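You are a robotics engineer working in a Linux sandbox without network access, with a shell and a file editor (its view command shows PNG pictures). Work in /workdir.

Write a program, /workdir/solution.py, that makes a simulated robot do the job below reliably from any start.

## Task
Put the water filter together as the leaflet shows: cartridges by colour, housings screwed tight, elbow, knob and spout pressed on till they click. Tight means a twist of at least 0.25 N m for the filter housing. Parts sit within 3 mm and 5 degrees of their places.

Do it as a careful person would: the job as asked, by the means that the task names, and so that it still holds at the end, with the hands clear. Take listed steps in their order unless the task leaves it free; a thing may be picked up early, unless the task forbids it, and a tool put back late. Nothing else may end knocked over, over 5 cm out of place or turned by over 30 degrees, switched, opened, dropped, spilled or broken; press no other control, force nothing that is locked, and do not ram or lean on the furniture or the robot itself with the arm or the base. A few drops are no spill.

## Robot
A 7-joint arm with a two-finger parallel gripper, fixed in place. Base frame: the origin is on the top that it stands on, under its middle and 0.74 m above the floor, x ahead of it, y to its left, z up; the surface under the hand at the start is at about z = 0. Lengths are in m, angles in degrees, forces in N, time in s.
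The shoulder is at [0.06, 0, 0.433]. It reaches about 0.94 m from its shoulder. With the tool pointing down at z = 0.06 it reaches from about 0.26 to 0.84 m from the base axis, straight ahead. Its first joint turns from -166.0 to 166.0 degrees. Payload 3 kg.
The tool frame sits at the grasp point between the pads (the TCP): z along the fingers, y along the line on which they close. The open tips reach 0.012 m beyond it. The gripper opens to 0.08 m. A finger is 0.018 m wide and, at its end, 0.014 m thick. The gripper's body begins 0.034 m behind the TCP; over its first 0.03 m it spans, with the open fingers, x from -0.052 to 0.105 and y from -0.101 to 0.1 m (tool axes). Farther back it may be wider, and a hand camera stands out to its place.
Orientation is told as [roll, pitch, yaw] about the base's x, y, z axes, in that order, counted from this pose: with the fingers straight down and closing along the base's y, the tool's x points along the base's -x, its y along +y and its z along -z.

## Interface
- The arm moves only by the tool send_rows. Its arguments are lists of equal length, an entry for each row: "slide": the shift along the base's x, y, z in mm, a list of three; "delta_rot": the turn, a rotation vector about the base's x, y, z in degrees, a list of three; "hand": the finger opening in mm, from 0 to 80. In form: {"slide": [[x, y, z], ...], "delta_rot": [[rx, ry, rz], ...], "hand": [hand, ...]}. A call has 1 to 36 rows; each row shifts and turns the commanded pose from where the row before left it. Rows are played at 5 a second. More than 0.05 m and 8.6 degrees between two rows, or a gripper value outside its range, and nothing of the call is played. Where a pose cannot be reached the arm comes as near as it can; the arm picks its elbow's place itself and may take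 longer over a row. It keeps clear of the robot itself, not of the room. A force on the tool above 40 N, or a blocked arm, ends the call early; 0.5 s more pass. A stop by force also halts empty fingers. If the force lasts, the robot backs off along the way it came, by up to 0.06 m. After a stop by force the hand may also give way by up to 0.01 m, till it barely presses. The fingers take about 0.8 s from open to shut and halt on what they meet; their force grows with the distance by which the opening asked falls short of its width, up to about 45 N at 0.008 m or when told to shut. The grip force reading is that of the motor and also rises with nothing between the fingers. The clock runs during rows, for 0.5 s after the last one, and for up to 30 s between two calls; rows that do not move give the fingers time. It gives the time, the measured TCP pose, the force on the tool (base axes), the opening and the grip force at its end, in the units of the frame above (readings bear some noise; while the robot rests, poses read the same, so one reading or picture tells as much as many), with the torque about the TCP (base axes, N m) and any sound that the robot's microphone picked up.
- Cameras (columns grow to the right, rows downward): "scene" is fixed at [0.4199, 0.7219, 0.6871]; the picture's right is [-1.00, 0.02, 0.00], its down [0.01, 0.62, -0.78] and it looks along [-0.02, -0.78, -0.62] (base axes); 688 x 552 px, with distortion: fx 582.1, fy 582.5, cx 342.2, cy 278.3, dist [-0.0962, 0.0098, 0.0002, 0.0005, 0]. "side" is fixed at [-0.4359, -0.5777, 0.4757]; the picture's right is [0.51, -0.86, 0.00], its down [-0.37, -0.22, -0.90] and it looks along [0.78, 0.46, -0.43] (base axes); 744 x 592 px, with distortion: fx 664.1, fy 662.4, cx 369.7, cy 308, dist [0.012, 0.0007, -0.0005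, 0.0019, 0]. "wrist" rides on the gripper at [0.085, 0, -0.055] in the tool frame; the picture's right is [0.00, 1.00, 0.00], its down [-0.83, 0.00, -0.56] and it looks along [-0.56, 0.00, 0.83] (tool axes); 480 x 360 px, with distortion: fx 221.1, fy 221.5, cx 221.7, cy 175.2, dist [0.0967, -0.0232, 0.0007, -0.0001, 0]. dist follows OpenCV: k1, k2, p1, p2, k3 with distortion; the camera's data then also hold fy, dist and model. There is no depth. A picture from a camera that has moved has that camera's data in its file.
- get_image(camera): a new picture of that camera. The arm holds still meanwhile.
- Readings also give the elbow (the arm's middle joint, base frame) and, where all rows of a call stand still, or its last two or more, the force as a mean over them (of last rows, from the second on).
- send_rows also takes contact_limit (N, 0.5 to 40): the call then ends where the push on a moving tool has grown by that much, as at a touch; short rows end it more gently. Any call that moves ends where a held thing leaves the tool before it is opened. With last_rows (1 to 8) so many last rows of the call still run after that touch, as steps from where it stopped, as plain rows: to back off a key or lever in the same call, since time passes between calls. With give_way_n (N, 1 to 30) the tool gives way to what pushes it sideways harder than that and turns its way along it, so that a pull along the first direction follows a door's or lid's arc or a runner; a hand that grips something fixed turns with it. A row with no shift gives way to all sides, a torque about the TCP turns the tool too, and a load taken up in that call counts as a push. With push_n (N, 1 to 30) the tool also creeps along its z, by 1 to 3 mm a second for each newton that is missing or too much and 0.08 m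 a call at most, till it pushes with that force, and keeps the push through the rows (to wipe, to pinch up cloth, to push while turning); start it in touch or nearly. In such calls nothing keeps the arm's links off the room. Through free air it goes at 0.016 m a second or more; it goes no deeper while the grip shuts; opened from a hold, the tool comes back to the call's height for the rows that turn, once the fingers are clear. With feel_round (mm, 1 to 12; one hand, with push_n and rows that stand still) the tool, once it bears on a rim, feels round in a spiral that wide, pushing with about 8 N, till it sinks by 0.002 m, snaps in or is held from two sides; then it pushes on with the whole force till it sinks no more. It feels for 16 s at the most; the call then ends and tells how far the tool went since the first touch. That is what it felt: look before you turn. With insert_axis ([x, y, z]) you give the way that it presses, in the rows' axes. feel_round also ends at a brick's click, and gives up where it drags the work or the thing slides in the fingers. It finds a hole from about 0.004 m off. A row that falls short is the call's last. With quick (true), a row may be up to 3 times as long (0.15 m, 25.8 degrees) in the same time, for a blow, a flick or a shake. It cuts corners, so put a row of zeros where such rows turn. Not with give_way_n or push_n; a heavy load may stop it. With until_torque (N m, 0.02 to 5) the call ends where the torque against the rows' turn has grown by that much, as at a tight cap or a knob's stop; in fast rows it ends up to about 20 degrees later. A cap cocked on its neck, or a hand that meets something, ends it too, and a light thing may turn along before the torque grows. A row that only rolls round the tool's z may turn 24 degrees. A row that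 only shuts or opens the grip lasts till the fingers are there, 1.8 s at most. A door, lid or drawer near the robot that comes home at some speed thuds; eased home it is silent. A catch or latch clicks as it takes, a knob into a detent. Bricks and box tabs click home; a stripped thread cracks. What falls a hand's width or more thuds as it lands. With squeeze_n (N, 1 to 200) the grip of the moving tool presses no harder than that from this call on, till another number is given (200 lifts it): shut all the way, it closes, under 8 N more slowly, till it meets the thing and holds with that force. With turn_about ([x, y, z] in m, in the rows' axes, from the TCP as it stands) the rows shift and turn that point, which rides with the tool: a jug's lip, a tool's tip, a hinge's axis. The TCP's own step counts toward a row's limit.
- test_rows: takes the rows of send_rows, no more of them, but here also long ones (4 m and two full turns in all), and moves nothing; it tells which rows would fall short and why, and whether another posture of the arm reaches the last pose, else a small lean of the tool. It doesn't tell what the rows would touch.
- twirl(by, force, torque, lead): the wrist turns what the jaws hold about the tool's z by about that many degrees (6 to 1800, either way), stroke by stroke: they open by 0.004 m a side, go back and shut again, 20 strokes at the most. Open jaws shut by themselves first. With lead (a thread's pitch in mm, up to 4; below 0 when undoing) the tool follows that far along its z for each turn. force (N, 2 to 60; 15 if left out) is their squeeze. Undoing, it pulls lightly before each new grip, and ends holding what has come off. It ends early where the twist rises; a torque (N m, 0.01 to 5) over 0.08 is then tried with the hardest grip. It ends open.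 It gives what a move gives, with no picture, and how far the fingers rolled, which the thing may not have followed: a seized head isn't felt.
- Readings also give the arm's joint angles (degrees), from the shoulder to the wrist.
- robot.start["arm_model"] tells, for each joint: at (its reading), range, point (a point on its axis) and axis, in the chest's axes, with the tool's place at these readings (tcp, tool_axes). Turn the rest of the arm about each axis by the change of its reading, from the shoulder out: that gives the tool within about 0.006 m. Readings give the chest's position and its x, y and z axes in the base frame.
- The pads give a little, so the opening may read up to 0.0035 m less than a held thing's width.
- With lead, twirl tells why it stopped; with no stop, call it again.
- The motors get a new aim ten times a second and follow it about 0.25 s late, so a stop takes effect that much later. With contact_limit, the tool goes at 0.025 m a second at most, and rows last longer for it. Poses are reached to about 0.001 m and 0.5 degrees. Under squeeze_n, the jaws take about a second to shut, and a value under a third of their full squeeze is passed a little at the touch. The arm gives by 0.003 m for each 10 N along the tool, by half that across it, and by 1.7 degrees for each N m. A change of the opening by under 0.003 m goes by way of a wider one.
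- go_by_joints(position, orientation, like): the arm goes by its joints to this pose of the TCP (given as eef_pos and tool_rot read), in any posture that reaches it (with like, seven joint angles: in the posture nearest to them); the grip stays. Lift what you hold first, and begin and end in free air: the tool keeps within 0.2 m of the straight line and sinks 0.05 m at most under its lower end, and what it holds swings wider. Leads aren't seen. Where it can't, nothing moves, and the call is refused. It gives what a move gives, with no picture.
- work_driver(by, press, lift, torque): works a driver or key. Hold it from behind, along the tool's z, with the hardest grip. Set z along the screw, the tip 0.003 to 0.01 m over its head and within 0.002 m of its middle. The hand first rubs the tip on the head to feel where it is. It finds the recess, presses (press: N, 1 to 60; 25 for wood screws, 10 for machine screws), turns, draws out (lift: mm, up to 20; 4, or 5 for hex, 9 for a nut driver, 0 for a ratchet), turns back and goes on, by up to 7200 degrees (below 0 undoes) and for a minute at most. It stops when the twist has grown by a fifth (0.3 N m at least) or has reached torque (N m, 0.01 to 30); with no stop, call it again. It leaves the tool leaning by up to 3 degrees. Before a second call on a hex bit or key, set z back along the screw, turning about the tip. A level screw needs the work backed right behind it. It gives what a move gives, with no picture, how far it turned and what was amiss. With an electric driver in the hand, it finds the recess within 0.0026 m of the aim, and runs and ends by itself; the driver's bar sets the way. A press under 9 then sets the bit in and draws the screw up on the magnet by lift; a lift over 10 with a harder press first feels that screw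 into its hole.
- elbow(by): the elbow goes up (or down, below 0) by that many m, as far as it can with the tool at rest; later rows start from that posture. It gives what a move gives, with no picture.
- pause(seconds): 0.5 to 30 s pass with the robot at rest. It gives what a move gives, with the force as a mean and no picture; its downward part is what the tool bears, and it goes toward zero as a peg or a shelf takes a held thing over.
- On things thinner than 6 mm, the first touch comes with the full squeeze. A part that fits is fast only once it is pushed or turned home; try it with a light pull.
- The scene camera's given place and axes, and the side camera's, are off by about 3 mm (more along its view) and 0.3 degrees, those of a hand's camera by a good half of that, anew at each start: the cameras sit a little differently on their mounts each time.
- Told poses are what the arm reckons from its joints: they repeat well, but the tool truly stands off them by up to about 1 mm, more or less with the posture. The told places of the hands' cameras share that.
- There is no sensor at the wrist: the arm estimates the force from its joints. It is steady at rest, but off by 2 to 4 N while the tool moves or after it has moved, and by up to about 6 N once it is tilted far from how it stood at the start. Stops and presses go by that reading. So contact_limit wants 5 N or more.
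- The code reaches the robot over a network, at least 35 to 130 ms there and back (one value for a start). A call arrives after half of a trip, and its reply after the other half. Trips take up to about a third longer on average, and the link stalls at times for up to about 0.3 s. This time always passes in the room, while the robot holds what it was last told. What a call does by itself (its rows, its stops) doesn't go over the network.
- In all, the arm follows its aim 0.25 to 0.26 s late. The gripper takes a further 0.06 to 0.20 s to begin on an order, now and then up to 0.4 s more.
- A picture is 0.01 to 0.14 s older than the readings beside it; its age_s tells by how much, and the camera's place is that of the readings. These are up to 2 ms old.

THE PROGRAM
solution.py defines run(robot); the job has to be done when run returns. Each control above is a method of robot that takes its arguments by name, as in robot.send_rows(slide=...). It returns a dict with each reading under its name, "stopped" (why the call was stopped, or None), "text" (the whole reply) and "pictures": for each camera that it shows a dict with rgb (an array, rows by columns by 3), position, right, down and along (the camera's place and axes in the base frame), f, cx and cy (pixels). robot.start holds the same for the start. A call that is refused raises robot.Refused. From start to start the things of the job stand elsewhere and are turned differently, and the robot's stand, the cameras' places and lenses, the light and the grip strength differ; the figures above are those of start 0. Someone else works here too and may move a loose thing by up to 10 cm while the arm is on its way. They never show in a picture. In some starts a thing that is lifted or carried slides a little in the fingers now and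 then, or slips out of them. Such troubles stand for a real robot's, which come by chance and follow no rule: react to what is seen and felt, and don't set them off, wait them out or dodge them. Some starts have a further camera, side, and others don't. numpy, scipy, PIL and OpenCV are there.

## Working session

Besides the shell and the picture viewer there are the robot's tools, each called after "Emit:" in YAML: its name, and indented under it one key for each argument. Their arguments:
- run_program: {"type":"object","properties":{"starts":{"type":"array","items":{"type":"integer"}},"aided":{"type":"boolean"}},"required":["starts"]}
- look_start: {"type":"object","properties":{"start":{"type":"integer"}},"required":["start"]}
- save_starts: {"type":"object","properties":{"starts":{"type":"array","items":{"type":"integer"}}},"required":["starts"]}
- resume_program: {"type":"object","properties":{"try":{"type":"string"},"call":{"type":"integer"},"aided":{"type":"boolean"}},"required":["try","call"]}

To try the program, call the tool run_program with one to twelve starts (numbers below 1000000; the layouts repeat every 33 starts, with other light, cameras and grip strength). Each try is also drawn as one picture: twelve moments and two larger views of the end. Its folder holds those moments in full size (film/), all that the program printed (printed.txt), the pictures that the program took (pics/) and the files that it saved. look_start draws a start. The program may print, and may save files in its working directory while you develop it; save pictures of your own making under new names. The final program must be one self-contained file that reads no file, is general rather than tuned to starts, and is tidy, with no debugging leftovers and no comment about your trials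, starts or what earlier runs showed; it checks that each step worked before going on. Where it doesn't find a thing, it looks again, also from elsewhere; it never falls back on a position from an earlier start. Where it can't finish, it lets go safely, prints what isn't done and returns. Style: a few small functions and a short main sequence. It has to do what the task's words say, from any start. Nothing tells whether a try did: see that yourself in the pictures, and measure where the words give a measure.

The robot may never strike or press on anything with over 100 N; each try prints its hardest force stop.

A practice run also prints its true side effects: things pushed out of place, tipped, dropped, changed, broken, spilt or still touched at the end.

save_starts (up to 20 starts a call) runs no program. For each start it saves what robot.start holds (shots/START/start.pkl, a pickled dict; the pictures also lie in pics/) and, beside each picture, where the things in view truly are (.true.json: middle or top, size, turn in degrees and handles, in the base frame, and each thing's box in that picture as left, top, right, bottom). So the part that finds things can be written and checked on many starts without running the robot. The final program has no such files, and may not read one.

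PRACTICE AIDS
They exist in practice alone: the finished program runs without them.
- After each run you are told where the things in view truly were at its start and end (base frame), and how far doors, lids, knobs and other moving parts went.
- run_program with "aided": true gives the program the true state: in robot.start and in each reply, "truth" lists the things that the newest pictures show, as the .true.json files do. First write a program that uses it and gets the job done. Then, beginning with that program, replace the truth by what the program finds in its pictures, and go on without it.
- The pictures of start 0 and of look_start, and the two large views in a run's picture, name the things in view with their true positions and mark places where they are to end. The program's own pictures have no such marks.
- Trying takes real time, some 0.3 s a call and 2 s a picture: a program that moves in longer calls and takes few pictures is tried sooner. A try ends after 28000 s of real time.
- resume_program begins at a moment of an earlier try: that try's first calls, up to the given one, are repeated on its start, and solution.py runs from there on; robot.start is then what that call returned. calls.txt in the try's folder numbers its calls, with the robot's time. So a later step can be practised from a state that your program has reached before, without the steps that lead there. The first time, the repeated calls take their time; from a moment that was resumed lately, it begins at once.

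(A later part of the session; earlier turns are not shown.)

```bash
cd /workdir && cat src/e_*.py src/f_*.py src/g_*.py src/h_*.py
```

```text
# ---------------------------------------------------------------- reaching

SHOULDER, UPPER_ARM, FOREARM, WRIST = np.array([(60, 0, 433), (82.5, 0, 316), (-82.5, 0, 384), (88, 0, -207)])
LOWEST, HIGHEST = np.array([(-164, -99, -164, 32, -164, -33, -209), (164, 99, 164, 174, 164, 179, 119)])
CAMERA = shift((85, 0, -55)) @ turn(Y, -34)
BLOCKED = 100       # costs from here on mean that it can't be done

# Balls (x, y, z, radius) that fill a finger, the rest of the hand and the forearm.
FINGER_BALLS = np.array([(x, y, 12.3, 0) for x in (-9, 9) for y in (0, 13)]
                        + [(-2, 7, 4.5, 7), (2, 7, 4.5, 7), (0, 9.5, -8, 9), (0, 16, -23, 10)])
HAND_BALLS = np.array([(0, y, -56, 23) for y in span(82, 20.5)] + [(0, y, -92, 33) for y in span(70, 28)]
                      + [(x, y, z, 14) for x in (80, 95) for y in (-5, 5) for z in (-58, -76)]
                      + [(50, 0, -72, 18), (-42, 0, -57, 16), (-42, 0, -75, 16), (-62, 0, -127, 30), (0, 0, -148, 54), (0, 0, -205, 60)])
ARM_BALLS = np.array([(0, 0, 0, 80), (-82, 0, 100, 70), (-82, 0, 200, 75), (-82, 0, 300, 85), (-82, 0, 384, 85)])


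def finger_balls(opening):
    return np.vstack([(FINGER_BALLS + (0, opening / 2, 0, 0)) * (1, side, 1, 1) for side in (1, -1)])


def forearm_and_tool(joints):
    q = np.moveaxis(joints, -1, 0)
    forearm = shift(SHOULDER) @ turn(Z, q[0]) @ turn(Y, q[1]) @ turn(Z, q[2]) @ shift(UPPER_ARM) @ turn(Y, q[3])
    wrist = forearm @ shift(FOREARM) @ turn(Z, q[4]) @ turn(Y, q[5] - 180)
    return forearm, wrist @ shift(WRIST) @ turn(Z, -q[6]) @ turn(Y, 180)


def joints_for(tool, roll):
    """The joint angles that reach a pose with the last joint at roll; nan where there are none."""
    wrist = tool @ turn(Y, 180) @ turn(Z, roll) @ shift(-WRIST)
    way = -place_of(inverse(wrist), SHOULDER)
    upper, fore = length(UPPER_ARM), length(FOREARM)
    with np.errstate(invalid="ignore"):
        bend = np.degrees(np.arccos((length(way) ** 2 - upper ** 2 - fore ** 2) / (2 * upper * fore))
                          + np.arcsin(UPPER_ARM[0] / upper) - np.arcsin(FOREARM[0] / fore))
        bent_way = place_of(turn(Y, -bend), UPPER_ARM) + FOREARM
        nod = np.degrees(np.arctan2(-way[..., 0], way[..., 2]) - np.arccos(bent_way[..., 2] / length(way[..., ::2])))
    swing = heading((turn(Y, nod)[..., :3, :3] @ way[..., None])[..., 0] * bent_way[..., :1] * (1, -1, 1))
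    shoulder = wrist @ turn(Y, -nod) @ turn(Z, -swing) @ turn(Y, -bend)
    side = np.where(shoulder[..., 2, :1] > 0, -1, 1)
    return np.stack(np.broadcast_arrays(heading(side * shoulder[..., :3, 2]), side[..., 0] * lean(shoulder),
                                        heading(side * shoulder[..., 2, :2] * (-1, 1)), bend, swing, (nod + 270) % 360 - 90, roll), -1)


def postures(tools):
    """For each row of tool poses: the least strain with which the arm passes them, and its joint angles."""
    joints = joints_for(tools[:, None], np.arange(LOWEST[6] + 4, HIGHEST[6], 6.)[:, None])
    margin = np.minimum(joints - LOWEST, HIGHEST - joints)
    strain = (np.where(margin > 1.5, 3 * np.exp(-np.abs(margin) / 5), BLOCKED).sum(-1)
              + np.nan_to_num((joints[..., 2] / 60) ** 2 + (joints[..., 4] / 70) ** 2)).max(-1)
    return strain.min(1), joints[np.arange(len(tools)), strain.argmin(1)]


def gaps(poses, balls, things, floor=0):
    """How far each of the balls, carried in each of the poses, stays from the table and the things."""
    centres = apply(poses, balls[:, :3])
    radii = np.broadcast_to(balls[:, 3], centres.shape[:-1])
    gap = centres[..., 2] - radii - floor
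    for thing in things:
        near = length(centres - thing.middle) < thing.shape.bound + radii + 40
        gap[near] = np.minimum(gap[near], thing.shape.distance(apply(inverse(thing.pose), centres[near])) - radii[near])
    return gap


def crowding(poses, balls, things, least, comfort, floor=0):
    gap = gaps(poses, balls, things, floor).min(-1, initial=1e3)
    return np.where(gap < least, BLOCKED + least - gap, 4 * np.exp((least - np.maximum(gap, least)) / comfort))


def arm_crowding(joints, things):
    return crowding(forearm_and_tool(joints)[0], ARM_BALLS, [thing for thing in things if thing.kind is not COLUMN], 2, 14)


def way_in(tools):
    """The open hand comes and goes along its fingers."""
    return withdrawn(tools[..., None, :, :], [0, 12, 30, 55, 85])


def way_out(tools, rise):
    """With a part, the hand first rises and then backs away."""
    return withdrawn(raised(tools[..., None, :, :], [rise / 2, rise, rise, rise]), [0, 0, 35, 70])


def effort(tools, opening, things, rise=0, load=np.zeros((0, 4)), held=np.eye(4)):
    """The cost of working at each tool pose, and the joint angles where the way in and the way out end.

    The load is the balls of a part, and held its pose in the hand.
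    """
    cost, ends = np.full(len(tools), 1. * BLOCKED), np.zeros((len(tools), 2, 7))
    come, leave = way_in(tools), way_out(tools, rise)
    crowd = (crowding(come, finger_balls(opening), things, .3, 2).max(1)
             + crowding(np.concatenate([come, leave], 1), HAND_BALLS, things, 3, 8).max(1))
    free = crowd < BLOCKED
    if free.any():
        crowd += crowding(leave[:, 2:] @ held[..., None, :, :], load, things, 2, 5).max(1)
        strain, joints = postures(np.stack([come[:, -1], leave[:, -1], tools], 1)[free])
        cost[free] = crowd[free] + strain + arm_crowding(np.nan_to_num(joints), things).max(1) + ((180 - lean(tools[free])) / 45) ** 2
        ends[free] = joints[:, :2]
    return cost, ends


def heights_over(joints):
    """Postures above this one, with the tool turned alike, and last the folded arm."""
    lifts = np.array([(0, -a, 0, -b, 0, a + b, 0) for a in (0, 10, 22, 40) for b in (0, 14, 32)])
    folded = heading(place_of(forearm_and_tool(joints)[1]) - SHOULDER), -25, 0, 135, 0, 70, joints[6]
    return np.vstack([joints + lifts[1:], folded])


def leg_costs(starts, ends, balls, things):
    """The cost of going straight by the joints from each start to each end."""
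    change = ends - starts[:, None]
    size = np.abs(change * (1, 1, 1, 1, .6, .6, .3)).max(-1)
    shares = np.linspace(0, 1, 2 + int(size.max() / 3))[1:]
    joints = starts[:, None, None] + change[:, :, None] * shares[:, None]
    crowd = crowding(forearm_and_tool(joints)[1], balls, things, 2, 14) + arm_crowding(joints, things)
    return (size > 0) * (.3 + size / 60 + 3 * crowd.max(-1) + crowd.mean(-1) * size / 8)


def route(start, goal, balls, things):
    """The postures to pass on the way to the goal; where the plain ways are barred, others are tried at random."""
    dice = np.random.default_rng(0)
    for spread in (0, 5, 10, 10, 20, 20):
        ups, downs = (np.vstack([end, np.clip(dice.normal(heights_over(end), spread), LOWEST + 8, HIGHEST - 8)]) for end in (start, goal))
        cost = (leg_costs(start[None], ups, balls, things).T + leg_costs(ups, downs, balls, things)
                + leg_costs(downs, goal[None], balls, things).T)
        up, down = np.unravel_index(cost.argmin(), cost.shape)
        if cost[up, down] < 3 * BLOCKED:
            return [ups[up]] * bool(up) + [downs[down]] * bool(down) + [goal]
    raise Trouble("there is no free way for the arm")


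# ------------------------------------------------------------------ moving

class Arm:
    """The robot's controls in mm, with its latest readings."""

    def __init__(self, robot):
        self.robot, self.opening, self.mount, self.clicks = robot, 80, np.eye(4), 0
        self.read(robot.start)

    def read(self, reply):
        self.tool = shift(np.array(reply["eef_pos"]) * 1000)
        self.tool[:3, :3] = Rotation.from_euler("xyz", reply["tool_rot"], degrees=True).as_matrix() * (-1, 1, -1)
        self.joints, self.width = np.array(reply["joint angles"]), reply["gripper_width"] * 1000
        self.push, self.stopped, self.text = reply["contact_force"][2], reply["stopped"], reply["text"]
        self.clicks += "snap" in self.text

    def call(self, control, **arguments):
        try:
            self.read(getattr(self.robot, control)(**arguments))
        except self.robot.Refused as refusal:
            raise Trouble(f"{control} was refused: {refusal}") from None

    def as_rows(self, steps):
        steps = np.array(steps, float)
        return dict(slide=steps[:, :3].tolist(), delta_rot=steps[:, 3:].tolist(), hand=[float(self.opening)] * len(steps))

    def grip(self, opening):
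        if opening != self.opening:
            self.opening = opening
            self.nudge((0, 0, 0))

    def nudge(self, vector):
        self.call("send_rows", **self.as_rows([(*vector, 0, 0, 0)]))

    def slide(self, goal, pace=20, **limits):
        """Goes straight to the goal, by the pace in each row."""
        way = difference(self.tool, goal)
        count = int(np.clip(np.ceil(max(length(way[:3]) / pace, length(way[3:]) / 6)), 1, 36))
        self.call("send_rows", **self.as_rows([way / count] * count), **limits)

    def glide(self, goal, pace=20):
        """As slide, where nothing should be in the way."""
        for _ in range(2):
            self.slide(goal, pace)
            if self.stopped:
                raise Trouble(f"the hand was stopped: {self.stopped}")
            if length(place_of(self.tool - goal)) < 3.5:
                return
        raise Trouble("the hand fell short")

    def can_pass(self, poses):
        steps = [difference(a, b) for a, b in zip([self.tool, *poses], poses)]
        return "every row is in reach" in self.robot.test_rows(**self.as_rows(steps))["text"]

    def hop(self, goal):
        """Goes straight by the joints, in stages short enough for the robot to accept."""
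        count = int(np.ceil((np.abs(goal - self.joints) * (1, 1, 1, 1, 1, 1, .3)).max() / 45 - .02))
        for joints in np.linspace(self.joints, goal, count + 1)[1:]:
            tool = forearm_and_tool(joints)[1]
            angles = Rotation.from_matrix(tool[:3, :3] * (-1, 1, -1)).as_euler("xyz", degrees=True)
            self.call("go_by_joints", position=(place_of(tool) / 1000).tolist(), orientation=angles.tolist(), like=joints.tolist())
            if self.stopped:
                raise Trouble(f"the arm was stopped: {self.stopped}")

    def view(self):
        return View(self.robot.get_image(camera="wrist")["pictures"]["wrist"], self.tool, self.width, self.mount)


class Cell:
    """What stands where, and the arm's moves and looks among it."""

    def __init__(self, robot):
        self.arm = Arm(robot)
        self.room = [Thing(STAND, np.eye(4)), Thing(COLUMN, np.eye(4))]
        self.base = self.mat = self.held = None     # the held thing's pose is told in the tool's frame
        self.loose, self.fitted = [], []            # the fitted things' poses are told in the base's frame
        self.focus = None                           # the thing being worked on, where it last stood
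        self.surveyed, self.fence = False, None    # the fence's lines enclose all that was found
        self.tried, self.balked = [], []            # tool poses of this attempt at a step, and of its failed attempts

    def things(self, *but):
        fitted = [Thing(thing.kind, self.base.pose @ thing.pose) for thing in self.fitted]
        return [thing for thing in (*self.room, self.mat, self.base, *self.loose, *fitted) if thing and thing not in but]

    def is_on_base(self, thing):
        x, y, z = place_of(inverse(self.base.pose), thing.middle)
        return abs(x) < 180 and abs(y) < 63 and z > 30

    def misses(self, kind):
        return sum(thing.kind is kind for thing in (*self.fitted, *self.loose, self.held) if thing) < kind.count

    def take(self, thing):
        self.held = Thing(thing.kind, inverse(self.arm.tool) @ thing.pose)
        if thing is self.base:
            self.base = None
        else:
            self.loose.remove(thing)

    def leave(self):
        thing, self.held = Thing(self.held.kind, self.arm.tool @ self.held.pose), None
        if thing.kind is BASE:
            self.base = thing
        else:
            self.loose.append(thing)
        self.focus = thing
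        return thing

    def load(self):
        """The balls of the held thing in the tool's frame."""
        if not self.held:
            return np.zeros((0, 4))
        return np.c_[apply(self.held.pose, self.held.shape.balls[:, :3]), self.held.shape.balls[:, 3]]

    def hand(self):
        """The balls of the hand, of all that its fingers may sweep, and of its load."""
        openings = [self.arm.width] if self.held else np.linspace(0, self.arm.width, 3)
        return np.vstack([*map(finger_balls, openings), HAND_BALLS, self.load()])

    def reluctance(self, tools):
        """A cost for each tool pose that is like one which has failed before."""
        return sum(20 * (np.abs((tools - balked) * (1, 1, 1, .003)).max((1, 2)) < .3) for balked in self.balked)

    def travel(self, goal):
        try:
            for joints in route(self.arm.joints, goal, self.hand(), self.things()):
                self.arm.hop(joints)
        except Trouble:
            self.balked.append(forearm_and_tool(goal)[1])
            raise

    def look_at(self, point, distance, earlier=()):
        """A view of the point from about that far, from another side than the earlier views."""
        if not self.held:
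            self.arm.grip(80)
        yaw, slant, far = grid(np.arange(0, 360, 20), (-10, 12, 25, 38, 52), np.array([1, 1.3, 1.7, 2.2]) * distance).T
        cameras = shift(point) @ turn(Z, yaw) @ withdrawn(turn(Y, 180 - slant), far)
        tools, eyes = cameras @ inverse(CAMERA), place_of(cameras)
        things, unknown = self.things(), 180 * any(kind.tall and self.misses(kind) for kind in PARTS)
        cost, joints = postures(tools[:, None])
        joints = np.nan_to_num(joints[:, 0])
        cost += crowding(tools, self.hand(), things, 20, 15) + crowding(tools, self.hand(), [], 10, 5, unknown) + arm_crowding(joints, things)
        cost += np.abs(joints - self.arm.joints).max(1) / 70 + 6 * far / distance + ((slant - 30) / 20) ** 2 + self.reluctance(tools)
        blockers = [thing for thing in things if thing.shape.distance(apply(inverse(thing.pose), [point]))[0] > 3]
        for spot in point + circle(12, (0, 120, 240)) + 5 * Z:
            cost += 4 * hidden(np.tile(spot, (len(eyes), 1)), eyes, blockers)
        for view in earlier:
            cost += 8 * np.exp(-(length(unit(eyes - point) - unit(place_of(view.pose) - point)) / .45) ** 2)
        if cost.min() > BLOCKED:
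            raise Trouble("there is no place to look from")
        self.travel(joints[cost.argmin()])
        return self.arm.view()

    def inspect(self, points, distance=210):
        views = []
        for point in points:
            views.append(self.look_at(point, distance, views))
        return views


# --------------------------------------------------------------- surveying

EVERYWHERE = SHOULDER, 960


def sweep(cell):
    """Views from high above all round the robot: first straight down, then outward on the way back."""
    bearings = np.linspace(-120, 104, 17)[::1 if cell.arm.joints[0] < 0 else -1]
    views = []
    cell.arm.grip(80)
    for bearing, tilt in [*product(bearings[::2], [30]), *product(bearings[-2::-2], [2])]:
        tool = shift((60, 0, 370)) @ turn(Z, bearing) @ shift((380, 0, 0)) @ turn(Y, 180 + tilt)
        cell.travel(postures(tool[None, None])[1][0, 0])
        views.append(cell.arm.view())
    return views


def sure_of(thing, least, name):
    if not thing or thing.likeness < least:
        raise Trouble(f"the {name} was not found")
    return thing


def find_base(views, others):
    bosses = sites(ring_cue(22.7), views, EVERYWHERE, 47.2, 5, others)
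    sockets = sites(ring_cue(12), views, EVERYWHERE, 53.3, 4, others)
    found = [turned_about(BASE, bosses, [(0, 14, 0)], views), turned_about(BASE, sockets, [(150, 20, 0), (-150, 12, 0)], views)]
    return sure_of(best_of(filter(None, found)), .25, "base")


def map_room(cell, views):
    """Finds the leaflet, the mat and the wall, which stay where they are."""
    leaflet = sure_of(find_leaflet(views), .2, "leaflet")
    others = [*cell.room, leaflet]
    seals = sites(ring_cue(28.5), views, EVERYWHERE, 18, 6, others)
    mat = sure_of(turned_about(MAT, seals, [(0, y, 0) for y in (-90, 0, 90)], views), .3, "mat")
    cell.room += [leaflet, sure_of(find_wall(views, mat, others), .2, "wall")]
    cell.mat = mat


def calibrate(cell, views):
    """Finds how the camera really sits on the hand, from the base as seen from all round."""
    views = views + cell.inspect(apply(cell.base.pose, [(x, 0, 55) for x in (-110, -110, 0, 0, 120, 120)]))
    for _ in range(2):
        cell.base.pose = refine(BASE.shape, cell.base.pose, views, (3, 3, .3, 0, 0, 1), others=cell.room, mount_spread=(2, 2, 2, .2, .2, .2))
    cell.mat.pose = refine(MAT.shape, cell.mat.pose, views, (2, 2, 0, 0, 0, .5), others=cell.room)
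    return views


def refit_base(cell, views, moved=False):
    others = cell.things(cell.base)
    pose = climb(BASE, cell.base.pose[None], views, (4, 4, 0, 0, 0, 2), others).pose if moved else cell.base.pose
    pose = refine(BASE.shape, pose, views, (1.5, 1.5, 0, 0, 0, .4), others=others)
    if match(BASE.shape, pose[None], views, others)[0] < .2:
        cell.surveyed = False
        raise Trouble("the base is not where it was")
    cell.base.pose = pose


def is_likely(thing):
    """Glass and chrome show fewer clear edges than the other parts."""
    return thing.likeness > (.25 if thing.kind is SPOUT or thing.kind is HOUSING and place_of(thing.pose)[2] > 25 else .35)


def is_apart(cell, thing):
    things = [other for other in cell.things(cell.mat) if place_of(thing.pose)[2] < 25 or other in cell.loose]
    return gaps(thing.pose, thing.shape.balls * (1, 1, 1, 0), things).min() > -1


def scrutinise(cell, thing):
    """What two close looks show at the thing's place, and those looks."""
    views = cell.inspect([thing.middle] * 2)
    kind, others = thing.kind, cell.things(thing)
    if cell.is_on_base(thing):
        refit_base(cell, views)
        poses = raised(thing.pose, span(20, .5))[:, None] @ turn(Z, [0] if kind.round else span(12, 2))
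        if kind is SEAL:
            leans = twist([(0, 0, 0, *circle(angle, spin)) for angle, spin in [(0, 0), *product((10, 15, 20), SPINS[::2])]])
            poses = shift(place_of(poses[::2])) @ leans
        return settle(kind, poses.reshape(-1, 4, 4), views, others), views
    if kind is SPOUT:
        return best_of([Thing(kind, thing.pose), *find_spout(views, cell.mat, others)]), views
    site = shift(place_of(thing.pose, kind.patch[1] * Z) * (1, 1, 0))
    found = [settle(kind, site @ rests(kind, [tumble], kind.patch[1] * Z), views, others)
             for kind in ((STOPPER, KNOB) if kind.colour == BLUE else [kind]) for tumble in (UPRIGHT, *kind.tumbles)]
    return max(found, key=lambda thing: thing.likeness - .05 * (lean(thing.pose) > 5)), views


def find_parts(cell, views, region, earlier, fallen):
    """Adds the missing parts to the loose ones, after a close look at all that are doubtful or alike."""
    for kind in filter(cell.misses, PARTS):
        home = (cell.base.middle, 560) if kind.tall else (cell.mat.middle, 440)
        guesses = (find_spout(views, cell.mat, cell.things()) if kind is SPOUT
                   else sightings(kind, views, region or home, cell.things(), fallen))
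        guesses += [Thing(kind, thing.pose, .45) for thing in earlier if thing.kind is kind]
        for thing in sorted(guesses, key=lambda thing: -thing.likeness):
            if cell.misses(kind) and thing.likeness > .25 and is_apart(cell, thing):
                if thing.likeness < (.5 if kind.tall else .6) or kind.colour == BLUE or fallen:
                    thing = scrutinise(cell, thing)[0]
                if is_likely(thing) and cell.misses(thing.kind) and is_apart(cell, thing):
                    cell.loose.append(thing)


def search(cell, offset):
    """Closer views all over the table."""
    spots = [SHOULDER * (1, 1, 0) + circle(radius, bearing + offset) for radius, step in ((250, 60), (650, 30)) for bearing in span(120, step)]
    return [cell.look_at(spot, 300) for spot in spots if gaps(shift(spot + 20 * Z), POINT, cell.room)[0] > 10]


def survey(cell):
    """Finds the base and every part that is not yet on it."""
    first = not cell.mat
    views = sweep(cell)
    earlier, cell.loose = dict.fromkeys(filter(None, [*cell.loose, cell.focus])), []
    cell.base = find_base(views, cell.room)
    if first:
        map_room(cell, views)
        views = calibrate(cell, views)
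    else:
        cell.mat = climb(MAT, cell.mat.pose[None], facing(views, cell.mat.middle), (8, 8, 0, 0, 0, 3), cell.room)
    find_parts(cell, views, None, earlier, not first)
    for offset in (0, 15):
        if any(map(cell.misses, PARTS)):
            views += search(cell, offset)
            find_parts(cell, views, EVERYWHERE, earlier, True)
    if cell.fence is None:
        places = [apply(cell.base.pose, grid((-175, 175), (-58, 58), [0])), apply(cell.mat.pose, MAT.shape.edges[0])]
        cell.fence = ConvexHull(np.vstack(places + [thing.middle for thing in cell.loose])[:, :2]).equations
    cell.focus, cell.surveyed = None, True


def find_again(cell, thing):
    """Looks round the place where a part was last known to be."""
    cell.loose = [other for other in cell.loose if other is not thing]
    place = thing.middle * (1, 1, 0)
    find_parts(cell, cell.inspect([place] * 3, 300), (place, 200), [thing], True)
```

```bash
cd /workdir && cat src/i_*.py src/j_*.py
```

```text
# ---------------------------------------------------------------- handling

HEADROOM, BASE_LIFT = 12, 40
FEELING = [(0, 0, 0), (0, 0, 0), *circle(2, range(0, 360, 60)), *circle(3.5, range(30, 360, 60))]


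def cheapest(cell, tools, opening, things, *carrying, handicap=0):
    """The cost, the index and the end postures of the easiest of the tool poses."""
    cost, ends = effort(tools, opening, things, *carrying)
    cost += cell.reluctance(tools) + handicap
    return cost.min(), cost.argmin(), ends[cost.argmin()]


def go_near(cell, tool, joints, path):
    """Takes the posture from which the work at the tool pose begins, and makes sure that the arm can follow the path."""
    cell.tried.append(tool)
    cell.travel(joints)
    if not cell.arm.can_pass(path):
        raise Trouble("the arm can't reach in this way")


def ease_to(cell, tool):
    """The last stretch, which ends at a touch."""
    cell.arm.slide(tool, 4, contact_limit=10)
    if length(place_of(cell.arm.tool - tool)) > 2.5:
        raise Trouble("something is in the fingers' way")


def lift_of(thing):
    """How far a thing has to rise to come free."""
    return HEADROOM + thing.kind.depth * (place_of(thing.pose)[2] > 25 or thing.kind in (SCREEN, SPOUT))


def turnings(kind, pose):
    """The poses that come to the same for this kind of thing."""
    return pose @ turn(Z, SPINS if kind.round else [0])


def rough_grips(thing):
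    """Grips from straight above round the whole of a lying part, whichever way it points."""
    rims, found = apply(thing.pose, thing.shape.rims), []
    middle = place_of(thing.pose, thing.shape.middle * Z)
    for frame in shift((*middle[:2], rims[:, 2].min() + 15)) @ turn(Z, range(0, 180, 15)):
        along, across, _ = apply(inverse(frame), rims).T
        across = across[np.abs(along) < 10]
        poses = frame @ shift(Y * (across.min() + across.max()) / 2) @ turn(Z, [0, 180]) @ DOWN
        found.append((inverse(thing.pose) @ poses, np.ptp(across), 40))
    return [grip for grip in found if grip[1] < 69]


def plan_grip(cell, thing, goals, choices=None):
    """The grip that best suits both the thing's place and one of the goals, if any does.

    It gives the tool's pose on the thing, the width and the posture to begin from.
    """
    kind, things, least, plan = thing.kind, cell.things(thing), BLOCKED, None
    for poses, width, handicap in choices or kind.grips:
        if handicap + ((180 - lean(thing.pose @ poses).max()) / 45) ** 2 < least:
            cost, k, ends = cheapest(cell, thing.pose @ poses, width + 11, things, lift_of(thing), kind.shape.balls, inverse(poses))
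            if cost + handicap < least:
                cost += cheapest(cell, goals @ poses[k], width + kind.slack, things, kind.depth + HEADROOM, kind.shape.balls, inverse(poses[k]))[0]
            if cost + handicap < least:
                least, plan = cost + handicap, (poses[k], width, ends[0])
    return plan


def pick(cell, thing, plan, views):
    """Takes up a thing, which the views show, in the planned grip."""
    if not plan:
        raise Trouble(f"there is no way to grip the {thing.kind.name}")
    arm, others, (grip, width, joints) = cell.arm, cell.things(thing), plan
    arm.grip(width + 11)
    tool = thing.pose @ grip
    go_near(cell, tool, joints, [tool, *way_out(tool, lift_of(thing))])
    thing.pose = refine(thing.shape, thing.pose, [*views, arm.view()], (1.5, 1.5, .3, .5, .5, 1), others=others)
    arm.glide(withdrawn(thing.pose @ grip, 25))
    if match(thing.shape, thing.pose[None], [arm.view()], others)[0] < .1:
        raise Trouble(f"the {thing.kind.name} is not where it was")
    ease_to(cell, thing.pose @ grip)
    arm.grip(0)
    if abs(arm.width - width) > 2.5:
        arm.grip(width + 11)
        raise Trouble(f"the grip missed the {thing.kind.name}")
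    cell.take(thing)
    for pose in [raised(arm.tool, BASE_LIFT)] if thing.kind is BASE else way_out(arm.tool, lift_of(thing))[1::2]:
        arm.glide(pose, 12)


def refit_held(cell, view):
    """Finds how the held thing sits between the fingers, where it may have slid down or swung."""
    shape, others = cell.held.shape, cell.things()
    axes = shift(place_of(view.tool)) @ turn(Z, heading(view.tool[:3, 1]) - 90)
    slips = grid([0], [0], np.arange(-14, 5), [0], span(20, 1), [0])
    poses = axes @ twist(slips) @ inverse(axes) @ view.tool @ cell.held.pose
    pose = poses[np.argmax(match(shape, poses, [view], others) - length(slips) / 60)]
    cell.held.pose = inverse(view.tool) @ refine(shape, pose, [view], (.5, .4, 1, .5, 1.5, 1), axes, others)


def carry(cell, goals):
    """Brings the held thing near the easiest of the goals, and gives that goal."""
    kind, rise = cell.held.kind, cell.held.kind.depth + HEADROOM
    tools = goals @ inverse(cell.held.pose)
    cost, k, ends = cheapest(cell, tools, cell.arm.width + kind.slack, cell.things(), rise, kind.shape.balls, cell.held.pose)
    if cost >= BLOCKED:
        raise Trouble(f"the {kind.name} can't be set down in this grip")
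    go_near(cell, tools[k], ends[1], [raised(tools[k], rise), tools[k], withdrawn(tools[k], 85)])
    return goals[k]


def shortfall(cell, goal):
    """The way from the held thing's foot to the goal."""
    return place_of(goal - cell.arm.tool @ cell.held.pose)


def lower(cell, aim):
    """Slides the held thing into the place that aim gives, feeling round for the hole where it lands on a rim."""
    arm, rim = cell.arm, cell.held.kind.depth
    arm.glide(raised(aim() @ inverse(cell.held.pose), rim + HEADROOM))
    for count, offset in enumerate(FEELING):
        goal = shift(offset) @ aim()
        arm.glide(raised(goal @ inverse(cell.held.pose), rim + 7))
        for height, pace in [(rim + 3, 2), *[(20, 5), (7, 3)] * bool(rim > 30), (-1, 2)]:
            arm.slide(shift(shortfall(cell, raised(goal, height))) @ arm.tool, pace, contact_limit=12 if count == 1 else 8)
            if arm.stopped:
                break
        rim = -shortfall(cell, goal)[2]
        if rim < 4:
            return
        arm.nudge(HEADROOM * Z)
    raise Trouble(f"the {cell.held.kind.name} does not go in")


def press(arm, clicks):
    """Pushes the held part down till it has clicked once more, and eases off again."""
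    idle = arm.push
    for _ in range(14):
        if arm.clicks == clicks and arm.push - idle < 26:
            arm.nudge(-1.2 * Z)
    arm.nudge(max(arm.push - idle - 3, 0) / 3.3 * Z)


def let_go(cell):
    arm = cell.arm
    arm.grip(arm.width + cell.held.kind.slack)
    thing = cell.leave()
    arm.glide(withdrawn(arm.tool, 85))
    return thing


def set_down(cell, goals):
    def aim():
        refit_held(cell, cell.arm.view())
        return raised(goal, -2)

    goal = carry(cell, goals)
    lower(cell, aim)
    return let_go(cell)


def set_in(cell, seat):
    """Brings the held part to its seat on the base, steering by the pictures, and leaves it there."""
    def aim():
        view = cell.arm.view()
        refit_base(cell, [view])
        refit_held(cell, view)
        return cell.base.pose @ seat

    kind, clicks = cell.held.kind, cell.arm.clicks
    seat = inverse(cell.base.pose) @ carry(cell, turnings(kind, raised(cell.base.pose @ seat, kind.drop)))
    lower(cell, aim)
    if kind.clicks:
        press(cell.arm, clicks)
    thing = let_go(cell)
    if kind.clicks and cell.arm.clicks == clicks:
        raise Trouble(f"the {kind.name} does not click")
    return thing


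def hover_over(cell, poses, opening, *but, handicap=0):
    """Brings the open hand to just above the easiest of some poses on the base, and gives that pose."""
    cell.arm.grip(opening)
    cost, k, ends = cheapest(cell, cell.base.pose @ poses, opening, cell.things(*but), handicap=handicap)
    if cost >= BLOCKED:
        raise Trouble("there is no room to work over the base")
    tool = cell.base.pose @ poses[k]
    go_near(cell, tool, ends[0], [tool])
    refit_base(cell, [cell.arm.view()])
    cell.arm.glide(withdrawn(cell.base.pose @ poses[k], 25))
    return cell.base.pose @ poses[k]


# ----------------------------------------------------------------- the job

TRIES = 7
FOOTPRINT = grid(span(175, 14), span(58, 14.5), [11], [0])
HAND_ROOM = np.array([(x, 14, 230, 120) for x in BOSSES] + [(x, 14, 170, 110) for x in (-230, 210)])


def awkwardness(cell, poses):
    """How ill each of the poses would suit the base while it is worked on."""
    far = length(apply(poses, [(x, 14, 0) for x in (-150, *BOSSES, 150)])[..., :2] - SHOULDER[:2])
    return (((np.maximum(320 - far, 0) / 25) ** 2 + (np.maximum(far - 680, 0) / 40) ** 2).sum(1)
            + crowding(poses, HAND_ROOM, cell.room, -60, 25))


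def is_fenced(cell, points):
    """Whether the points lie among the places where the job's things were found, and so on free table."""
    return (points[..., :2] @ cell.fence[:, :2].T + cell.fence[:, 2]).max(-1) < 25


def in_the_way(cell, way):
    """The things that the base would meet on a way, or at its end."""
    poses = np.concatenate([raised(way, BASE_LIFT), way[-1:]])
    return [thing for thing in cell.things(cell.base) if gaps(poses, FOOTPRINT, [thing], -100).min() < 8]


def better_place(cell):
    """The way to a handier pose for the base, if that is worth the while; few loose parts may stand in it."""
    here = cell.base.pose
    moves = grid(span(210, 15), span(210, 15), [0], [0], [0], span(45, 7.5))
    moves = moves[is_fenced(cell, apply(here @ twist(moves), grid((-175, 175), (-58, 58), [0]))).all(1)]
    poses = here @ twist(moves)
    cost = awkwardness(cell, poses) + length(moves * (1, 1, 1, 1, 1, 3)) / 80 + 2
    best, least = None, awkwardness(cell, here[None])[0]
    for k in np.argsort(cost):
        if cost[k] < least:
            way = here @ twist(np.linspace(0, moves[k], 8))
            met = in_the_way(cell, way)
            cost[k] += sum(8 if thing.kind.tumbles else BLOCKED for thing in met)
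            cost[k] += crowding(poses[k], FOOTPRINT, cell.things(cell.base, *met), 7, 12, -100)
            if cost[k] < least:
                best, least = way, cost[k]
    return best


def free_spot(cell, thing, reserved=()):
    """A handy place on the table, near the thing and well clear of all others."""
    places = grid(span(700, 20), span(700, 20), [0])
    spots, others = shift(places[is_fenced(cell, places)]), [*cell.things(thing), *reserved]
    cost = (((length((place_of(spots) - SHOULDER)[:, :2]) - 470) / 90) ** 2 + length(place_of(spots) - thing.middle) / 150
            + 3 * crowding(spots, np.array([(0, 0, 10, 40)]), others, 0, 25, -100)
            + 2 * crowding(spots, np.array([(0, 0, 110, 60)]), others, 0, 40, -100))
    return spots[cost.argmin()]


def locate(cell, thing):
    """Brings a loose part's pose up to date; gives the views of it."""
    cell.focus = thing
    found, views = scrutinise(cell, thing)
    if not is_likely(found) or found.kind is not thing.kind:
        raise Trouble(f"the {thing.kind.name} is not where it was")
    thing.pose = found.pose
    return views


def reposition(cell, thing, views, reserved=()):
    """Stands a part on a free spot, if need be leaning so that it rights itself. Failing that, lays it there pointing outward."""
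    spot, lying = free_spot(cell, thing, reserved), shift(3 * Z - thing.middle * (1, 1, 0)) @ thing.pose
    outward = heading(place_of(spot) - SHOULDER) - heading(lying[:3, 2])
    for goals in (shift(3 * Z) @ turn(Z, SPINS),
                  shift(7 * Z) @ turn(Z, SPINS[::2])[:, None] @ turn(X, 15) @ turn(Z, np.arange(0, 360, 45)),
                  turn(Z, outward + span(60, 20)) @ lying):
        goals = spot @ goals.reshape(-1, 4, 4)
        if plan := plan_grip(cell, thing, goals):
            break
    pick(cell, thing, plan or plan_grip(cell, thing, goals, rough_grips(thing)), views)
    return set_down(cell, goals)


def follow_base(cell):
    refit_base(cell, cell.inspect(apply(cell.base.pose, [(-120, -30, 40), (120, -30, 40)])), moved=True)


def make_room(cell):
    """Moves the base, if it stands too near to the robot to be worked on."""
    arm, way = cell.arm, better_place(cell)
    if way is None:
        return
    for thing in in_the_way(cell, way):
        locate(cell, reposition(cell, thing, locate(cell, thing), [Thing(BASE, pose) for pose in way]))
    cell.focus, cell.surveyed = cell.base, False
    views = cell.inspect([cell.base.middle])
    refit_base(cell, views)
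    pick(cell, cell.base, plan_grip(cell, cell.base, way[-1:]), views)
    for height in BASE_LIFT, 8:
        arm.glide(raised(way[-1] @ inverse(cell.held.pose), height), 10)
    arm.slide(raised(arm.tool, -10), 2)
    let_go(cell)
    cell.base.pose = way[-1]
    follow_base(cell)
    cell.focus, cell.surveyed = None, True


def fetch(cell, thing, views, goals):
    """Takes up a part for one of the goals; where no grip serves both ends, it is repositioned first."""
    plan = plan_grip(cell, thing, goals)
    for _ in range(2):
        if not plan and thing.kind.tumbles:
            thing = reposition(cell, thing, views)
            views = locate(cell, thing)
            plan = plan_grip(cell, thing, goals)
    pick(cell, thing, plan, views)


def off_seat(cell, thing, seat):
    return inverse(cell.base.pose @ seat) @ thing.pose


def is_seated(cell, thing, seat):
    """The heights of seals and housings show poorly, and a click tells more than a picture."""
    off = off_seat(cell, thing, seat)
    leeway = 2 if thing.kind.clicks else (1, 1, 2) if thing.kind in (SEAL, HOUSING) else 1
    return length(place_of(off) / leeway) < 2.8 and lean(off) < 5 and (thing.kind.round or abs(heading(off[:3, 0])) < 8)


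def coax_seal(cell, seal, seat):
    """Centres a seal that hangs on its boss between the closing fingers, and then pushes its high side down."""
    arm, off = cell.arm, off_seat(cell, seal, seat)
    downhill, spins = heading(off[:2, 2] + place_of(off)[:2] / 50), np.arange(0, 360, 10)
    poses = seat @ shift(place_of(off) * (.5, .5, 0) + 19 * Z) @ turn(Z, downhill + spins) @ DOWN
    opening = min(62 + length(place_of(off)[:2]), 80)
    tool = raised(hover_over(cell, poses, opening, seal, handicap=25 * np.cos(np.radians(spins)) ** 2), -5.5)
    arm.slide(tool, 4, contact_limit=10)
    tool[:2, 3] = place_of(cell.base.pose @ seat)[:2]
    arm.opening = 56
    arm.slide(tool, .7)
    arm.grip(62)
    arm.glide(raised(tool, 85))
    tool = hover_over(cell, seat @ shift(circle(-SEAL_RADIUS, downhill) + 29 * Z) @ turn(Z, spins) @ DOWN, 0, seal)
    arm.slide(raised(tool, -2), 3, contact_limit=8)
    arm.glide(raised(tool, 85))
    seal.pose = cell.base.pose @ seat


def fit(cell, kind, seat):
    """Puts a part of this kind on its seat and sees that it sits there."""
    things = [thing for thing in cell.loose if thing.kind is kind]
    if not things:
        raise Trouble(f"no {kind.name} was found")
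    thing = min(things, key=lambda thing: (length(place_of(off_seat(cell, thing, seat))) > 35, length(thing.middle - SHOULDER)))
    views = locate(cell, thing)
    hanging = kind is SEAL and length(place_of(off_seat(cell, thing, seat))) < 25
    if kind.clicks or not (hanging or is_seated(cell, thing, seat)):
        fetch(cell, thing, views, turnings(kind, raised(cell.base.pose @ seat, kind.drop)))
        thing = set_in(cell, seat)
        locate(cell, thing)
    for _ in range(3):
        if kind is SEAL and not is_seated(cell, thing, seat):
            coax_seal(cell, thing, seat)
            locate(cell, thing)
    if not is_seated(cell, thing, seat):
        raise Trouble(f"the {kind.name} does not sit right")
    cell.loose.remove(thing)
    cell.fitted.append(Thing(kind, seat))
    cell.focus = None


def tighten(cell):
    """Screws the last housing down till it resists, and feels whether it has gone all the way."""
    arm, housing = cell.arm, cell.fitted[-1]
    ease_to(cell, hover_over(cell, raised(housing.pose, 107) @ turn(Z, SPINS) @ DOWN, 63))
    for _ in range(3):
        arm.call("twirl", by=1500, force=30, torque=.42, lead=2.7)
        if arm.stopped or "rose to the torque" in arm.text:
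            break
    tight, arm.opening = "rose to the torque" in arm.text, arm.width
    arm.glide(withdrawn(arm.tool, 42))
    arm.grip(10)
    arm.slide(withdrawn(arm.tool, -20), 2, contact_limit=6)
    housing.pose = raised(housing.pose, place_of(arm.tool)[2] - 12 - 127 - place_of(housing.pose)[2])
    arm.glide(withdrawn(arm.tool, 55))
    follow_base(cell)
    if not tight or place_of(housing.pose)[2] > 39:
        raise Trouble("the housing is not tight")


def back_off(cell):
    """Brings the hand out into the open; what it still holds goes back to where it was taken from."""
    arm = cell.arm
    arm.nudge((0, 0, 0))
    if cell.held and arm.width < 2:
        cell.leave()
    ways = raised(arm.tool, np.arange(0, cell.held.kind.depth + 40, 4)) if cell.held else withdrawn(arm.tool, np.arange(0, 88, 4))
    arm.slide(ways[np.minimum(gaps(ways, cell.hand(), cell.things()).min(1), 35).argmax()], 5, contact_limit=12)
    if cell.held:
        set_down(cell, turnings(cell.held.kind, cell.focus.pose))


def achieve(cell, step, *arguments):
    """Does a step. After a failure it looks for the part again, and if need be surveys the whole table."""
    cell.tried, cell.balked = [], []
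    for attempt in range(TRIES):
        try:
            if attempt:
                back_off(cell)
            if attempt and cell.focus and cell.surveyed:
                find_again(cell, cell.focus)
            if attempt == 3 or not cell.surveyed or attempt and any(map(cell.misses, PARTS)):
                survey(cell)
            return step(cell, *arguments)
        except Trouble as trouble:
            print(f"Attempt {attempt + 1}: {trouble}.")
            cell.tried, cell.balked = [], cell.balked + cell.tried
    raise Trouble("too many attempts have failed")


def run(robot):
    cell = Cell(robot)
    try:
        achieve(cell, make_room)
        for kind, seat in STEPS:
            achieve(cell, fit, kind, seat)
            if kind is HOUSING:
                achieve(cell, tighten)
        print("The filter is put together.")
    except Trouble as trouble:
        print(f"Stopped, as {trouble}. Not fitted:", ", ".join(kind.name for kind, _ in STEPS[len(cell.fitted):]))
        with suppress(Trouble):
            back_off(cell)
```

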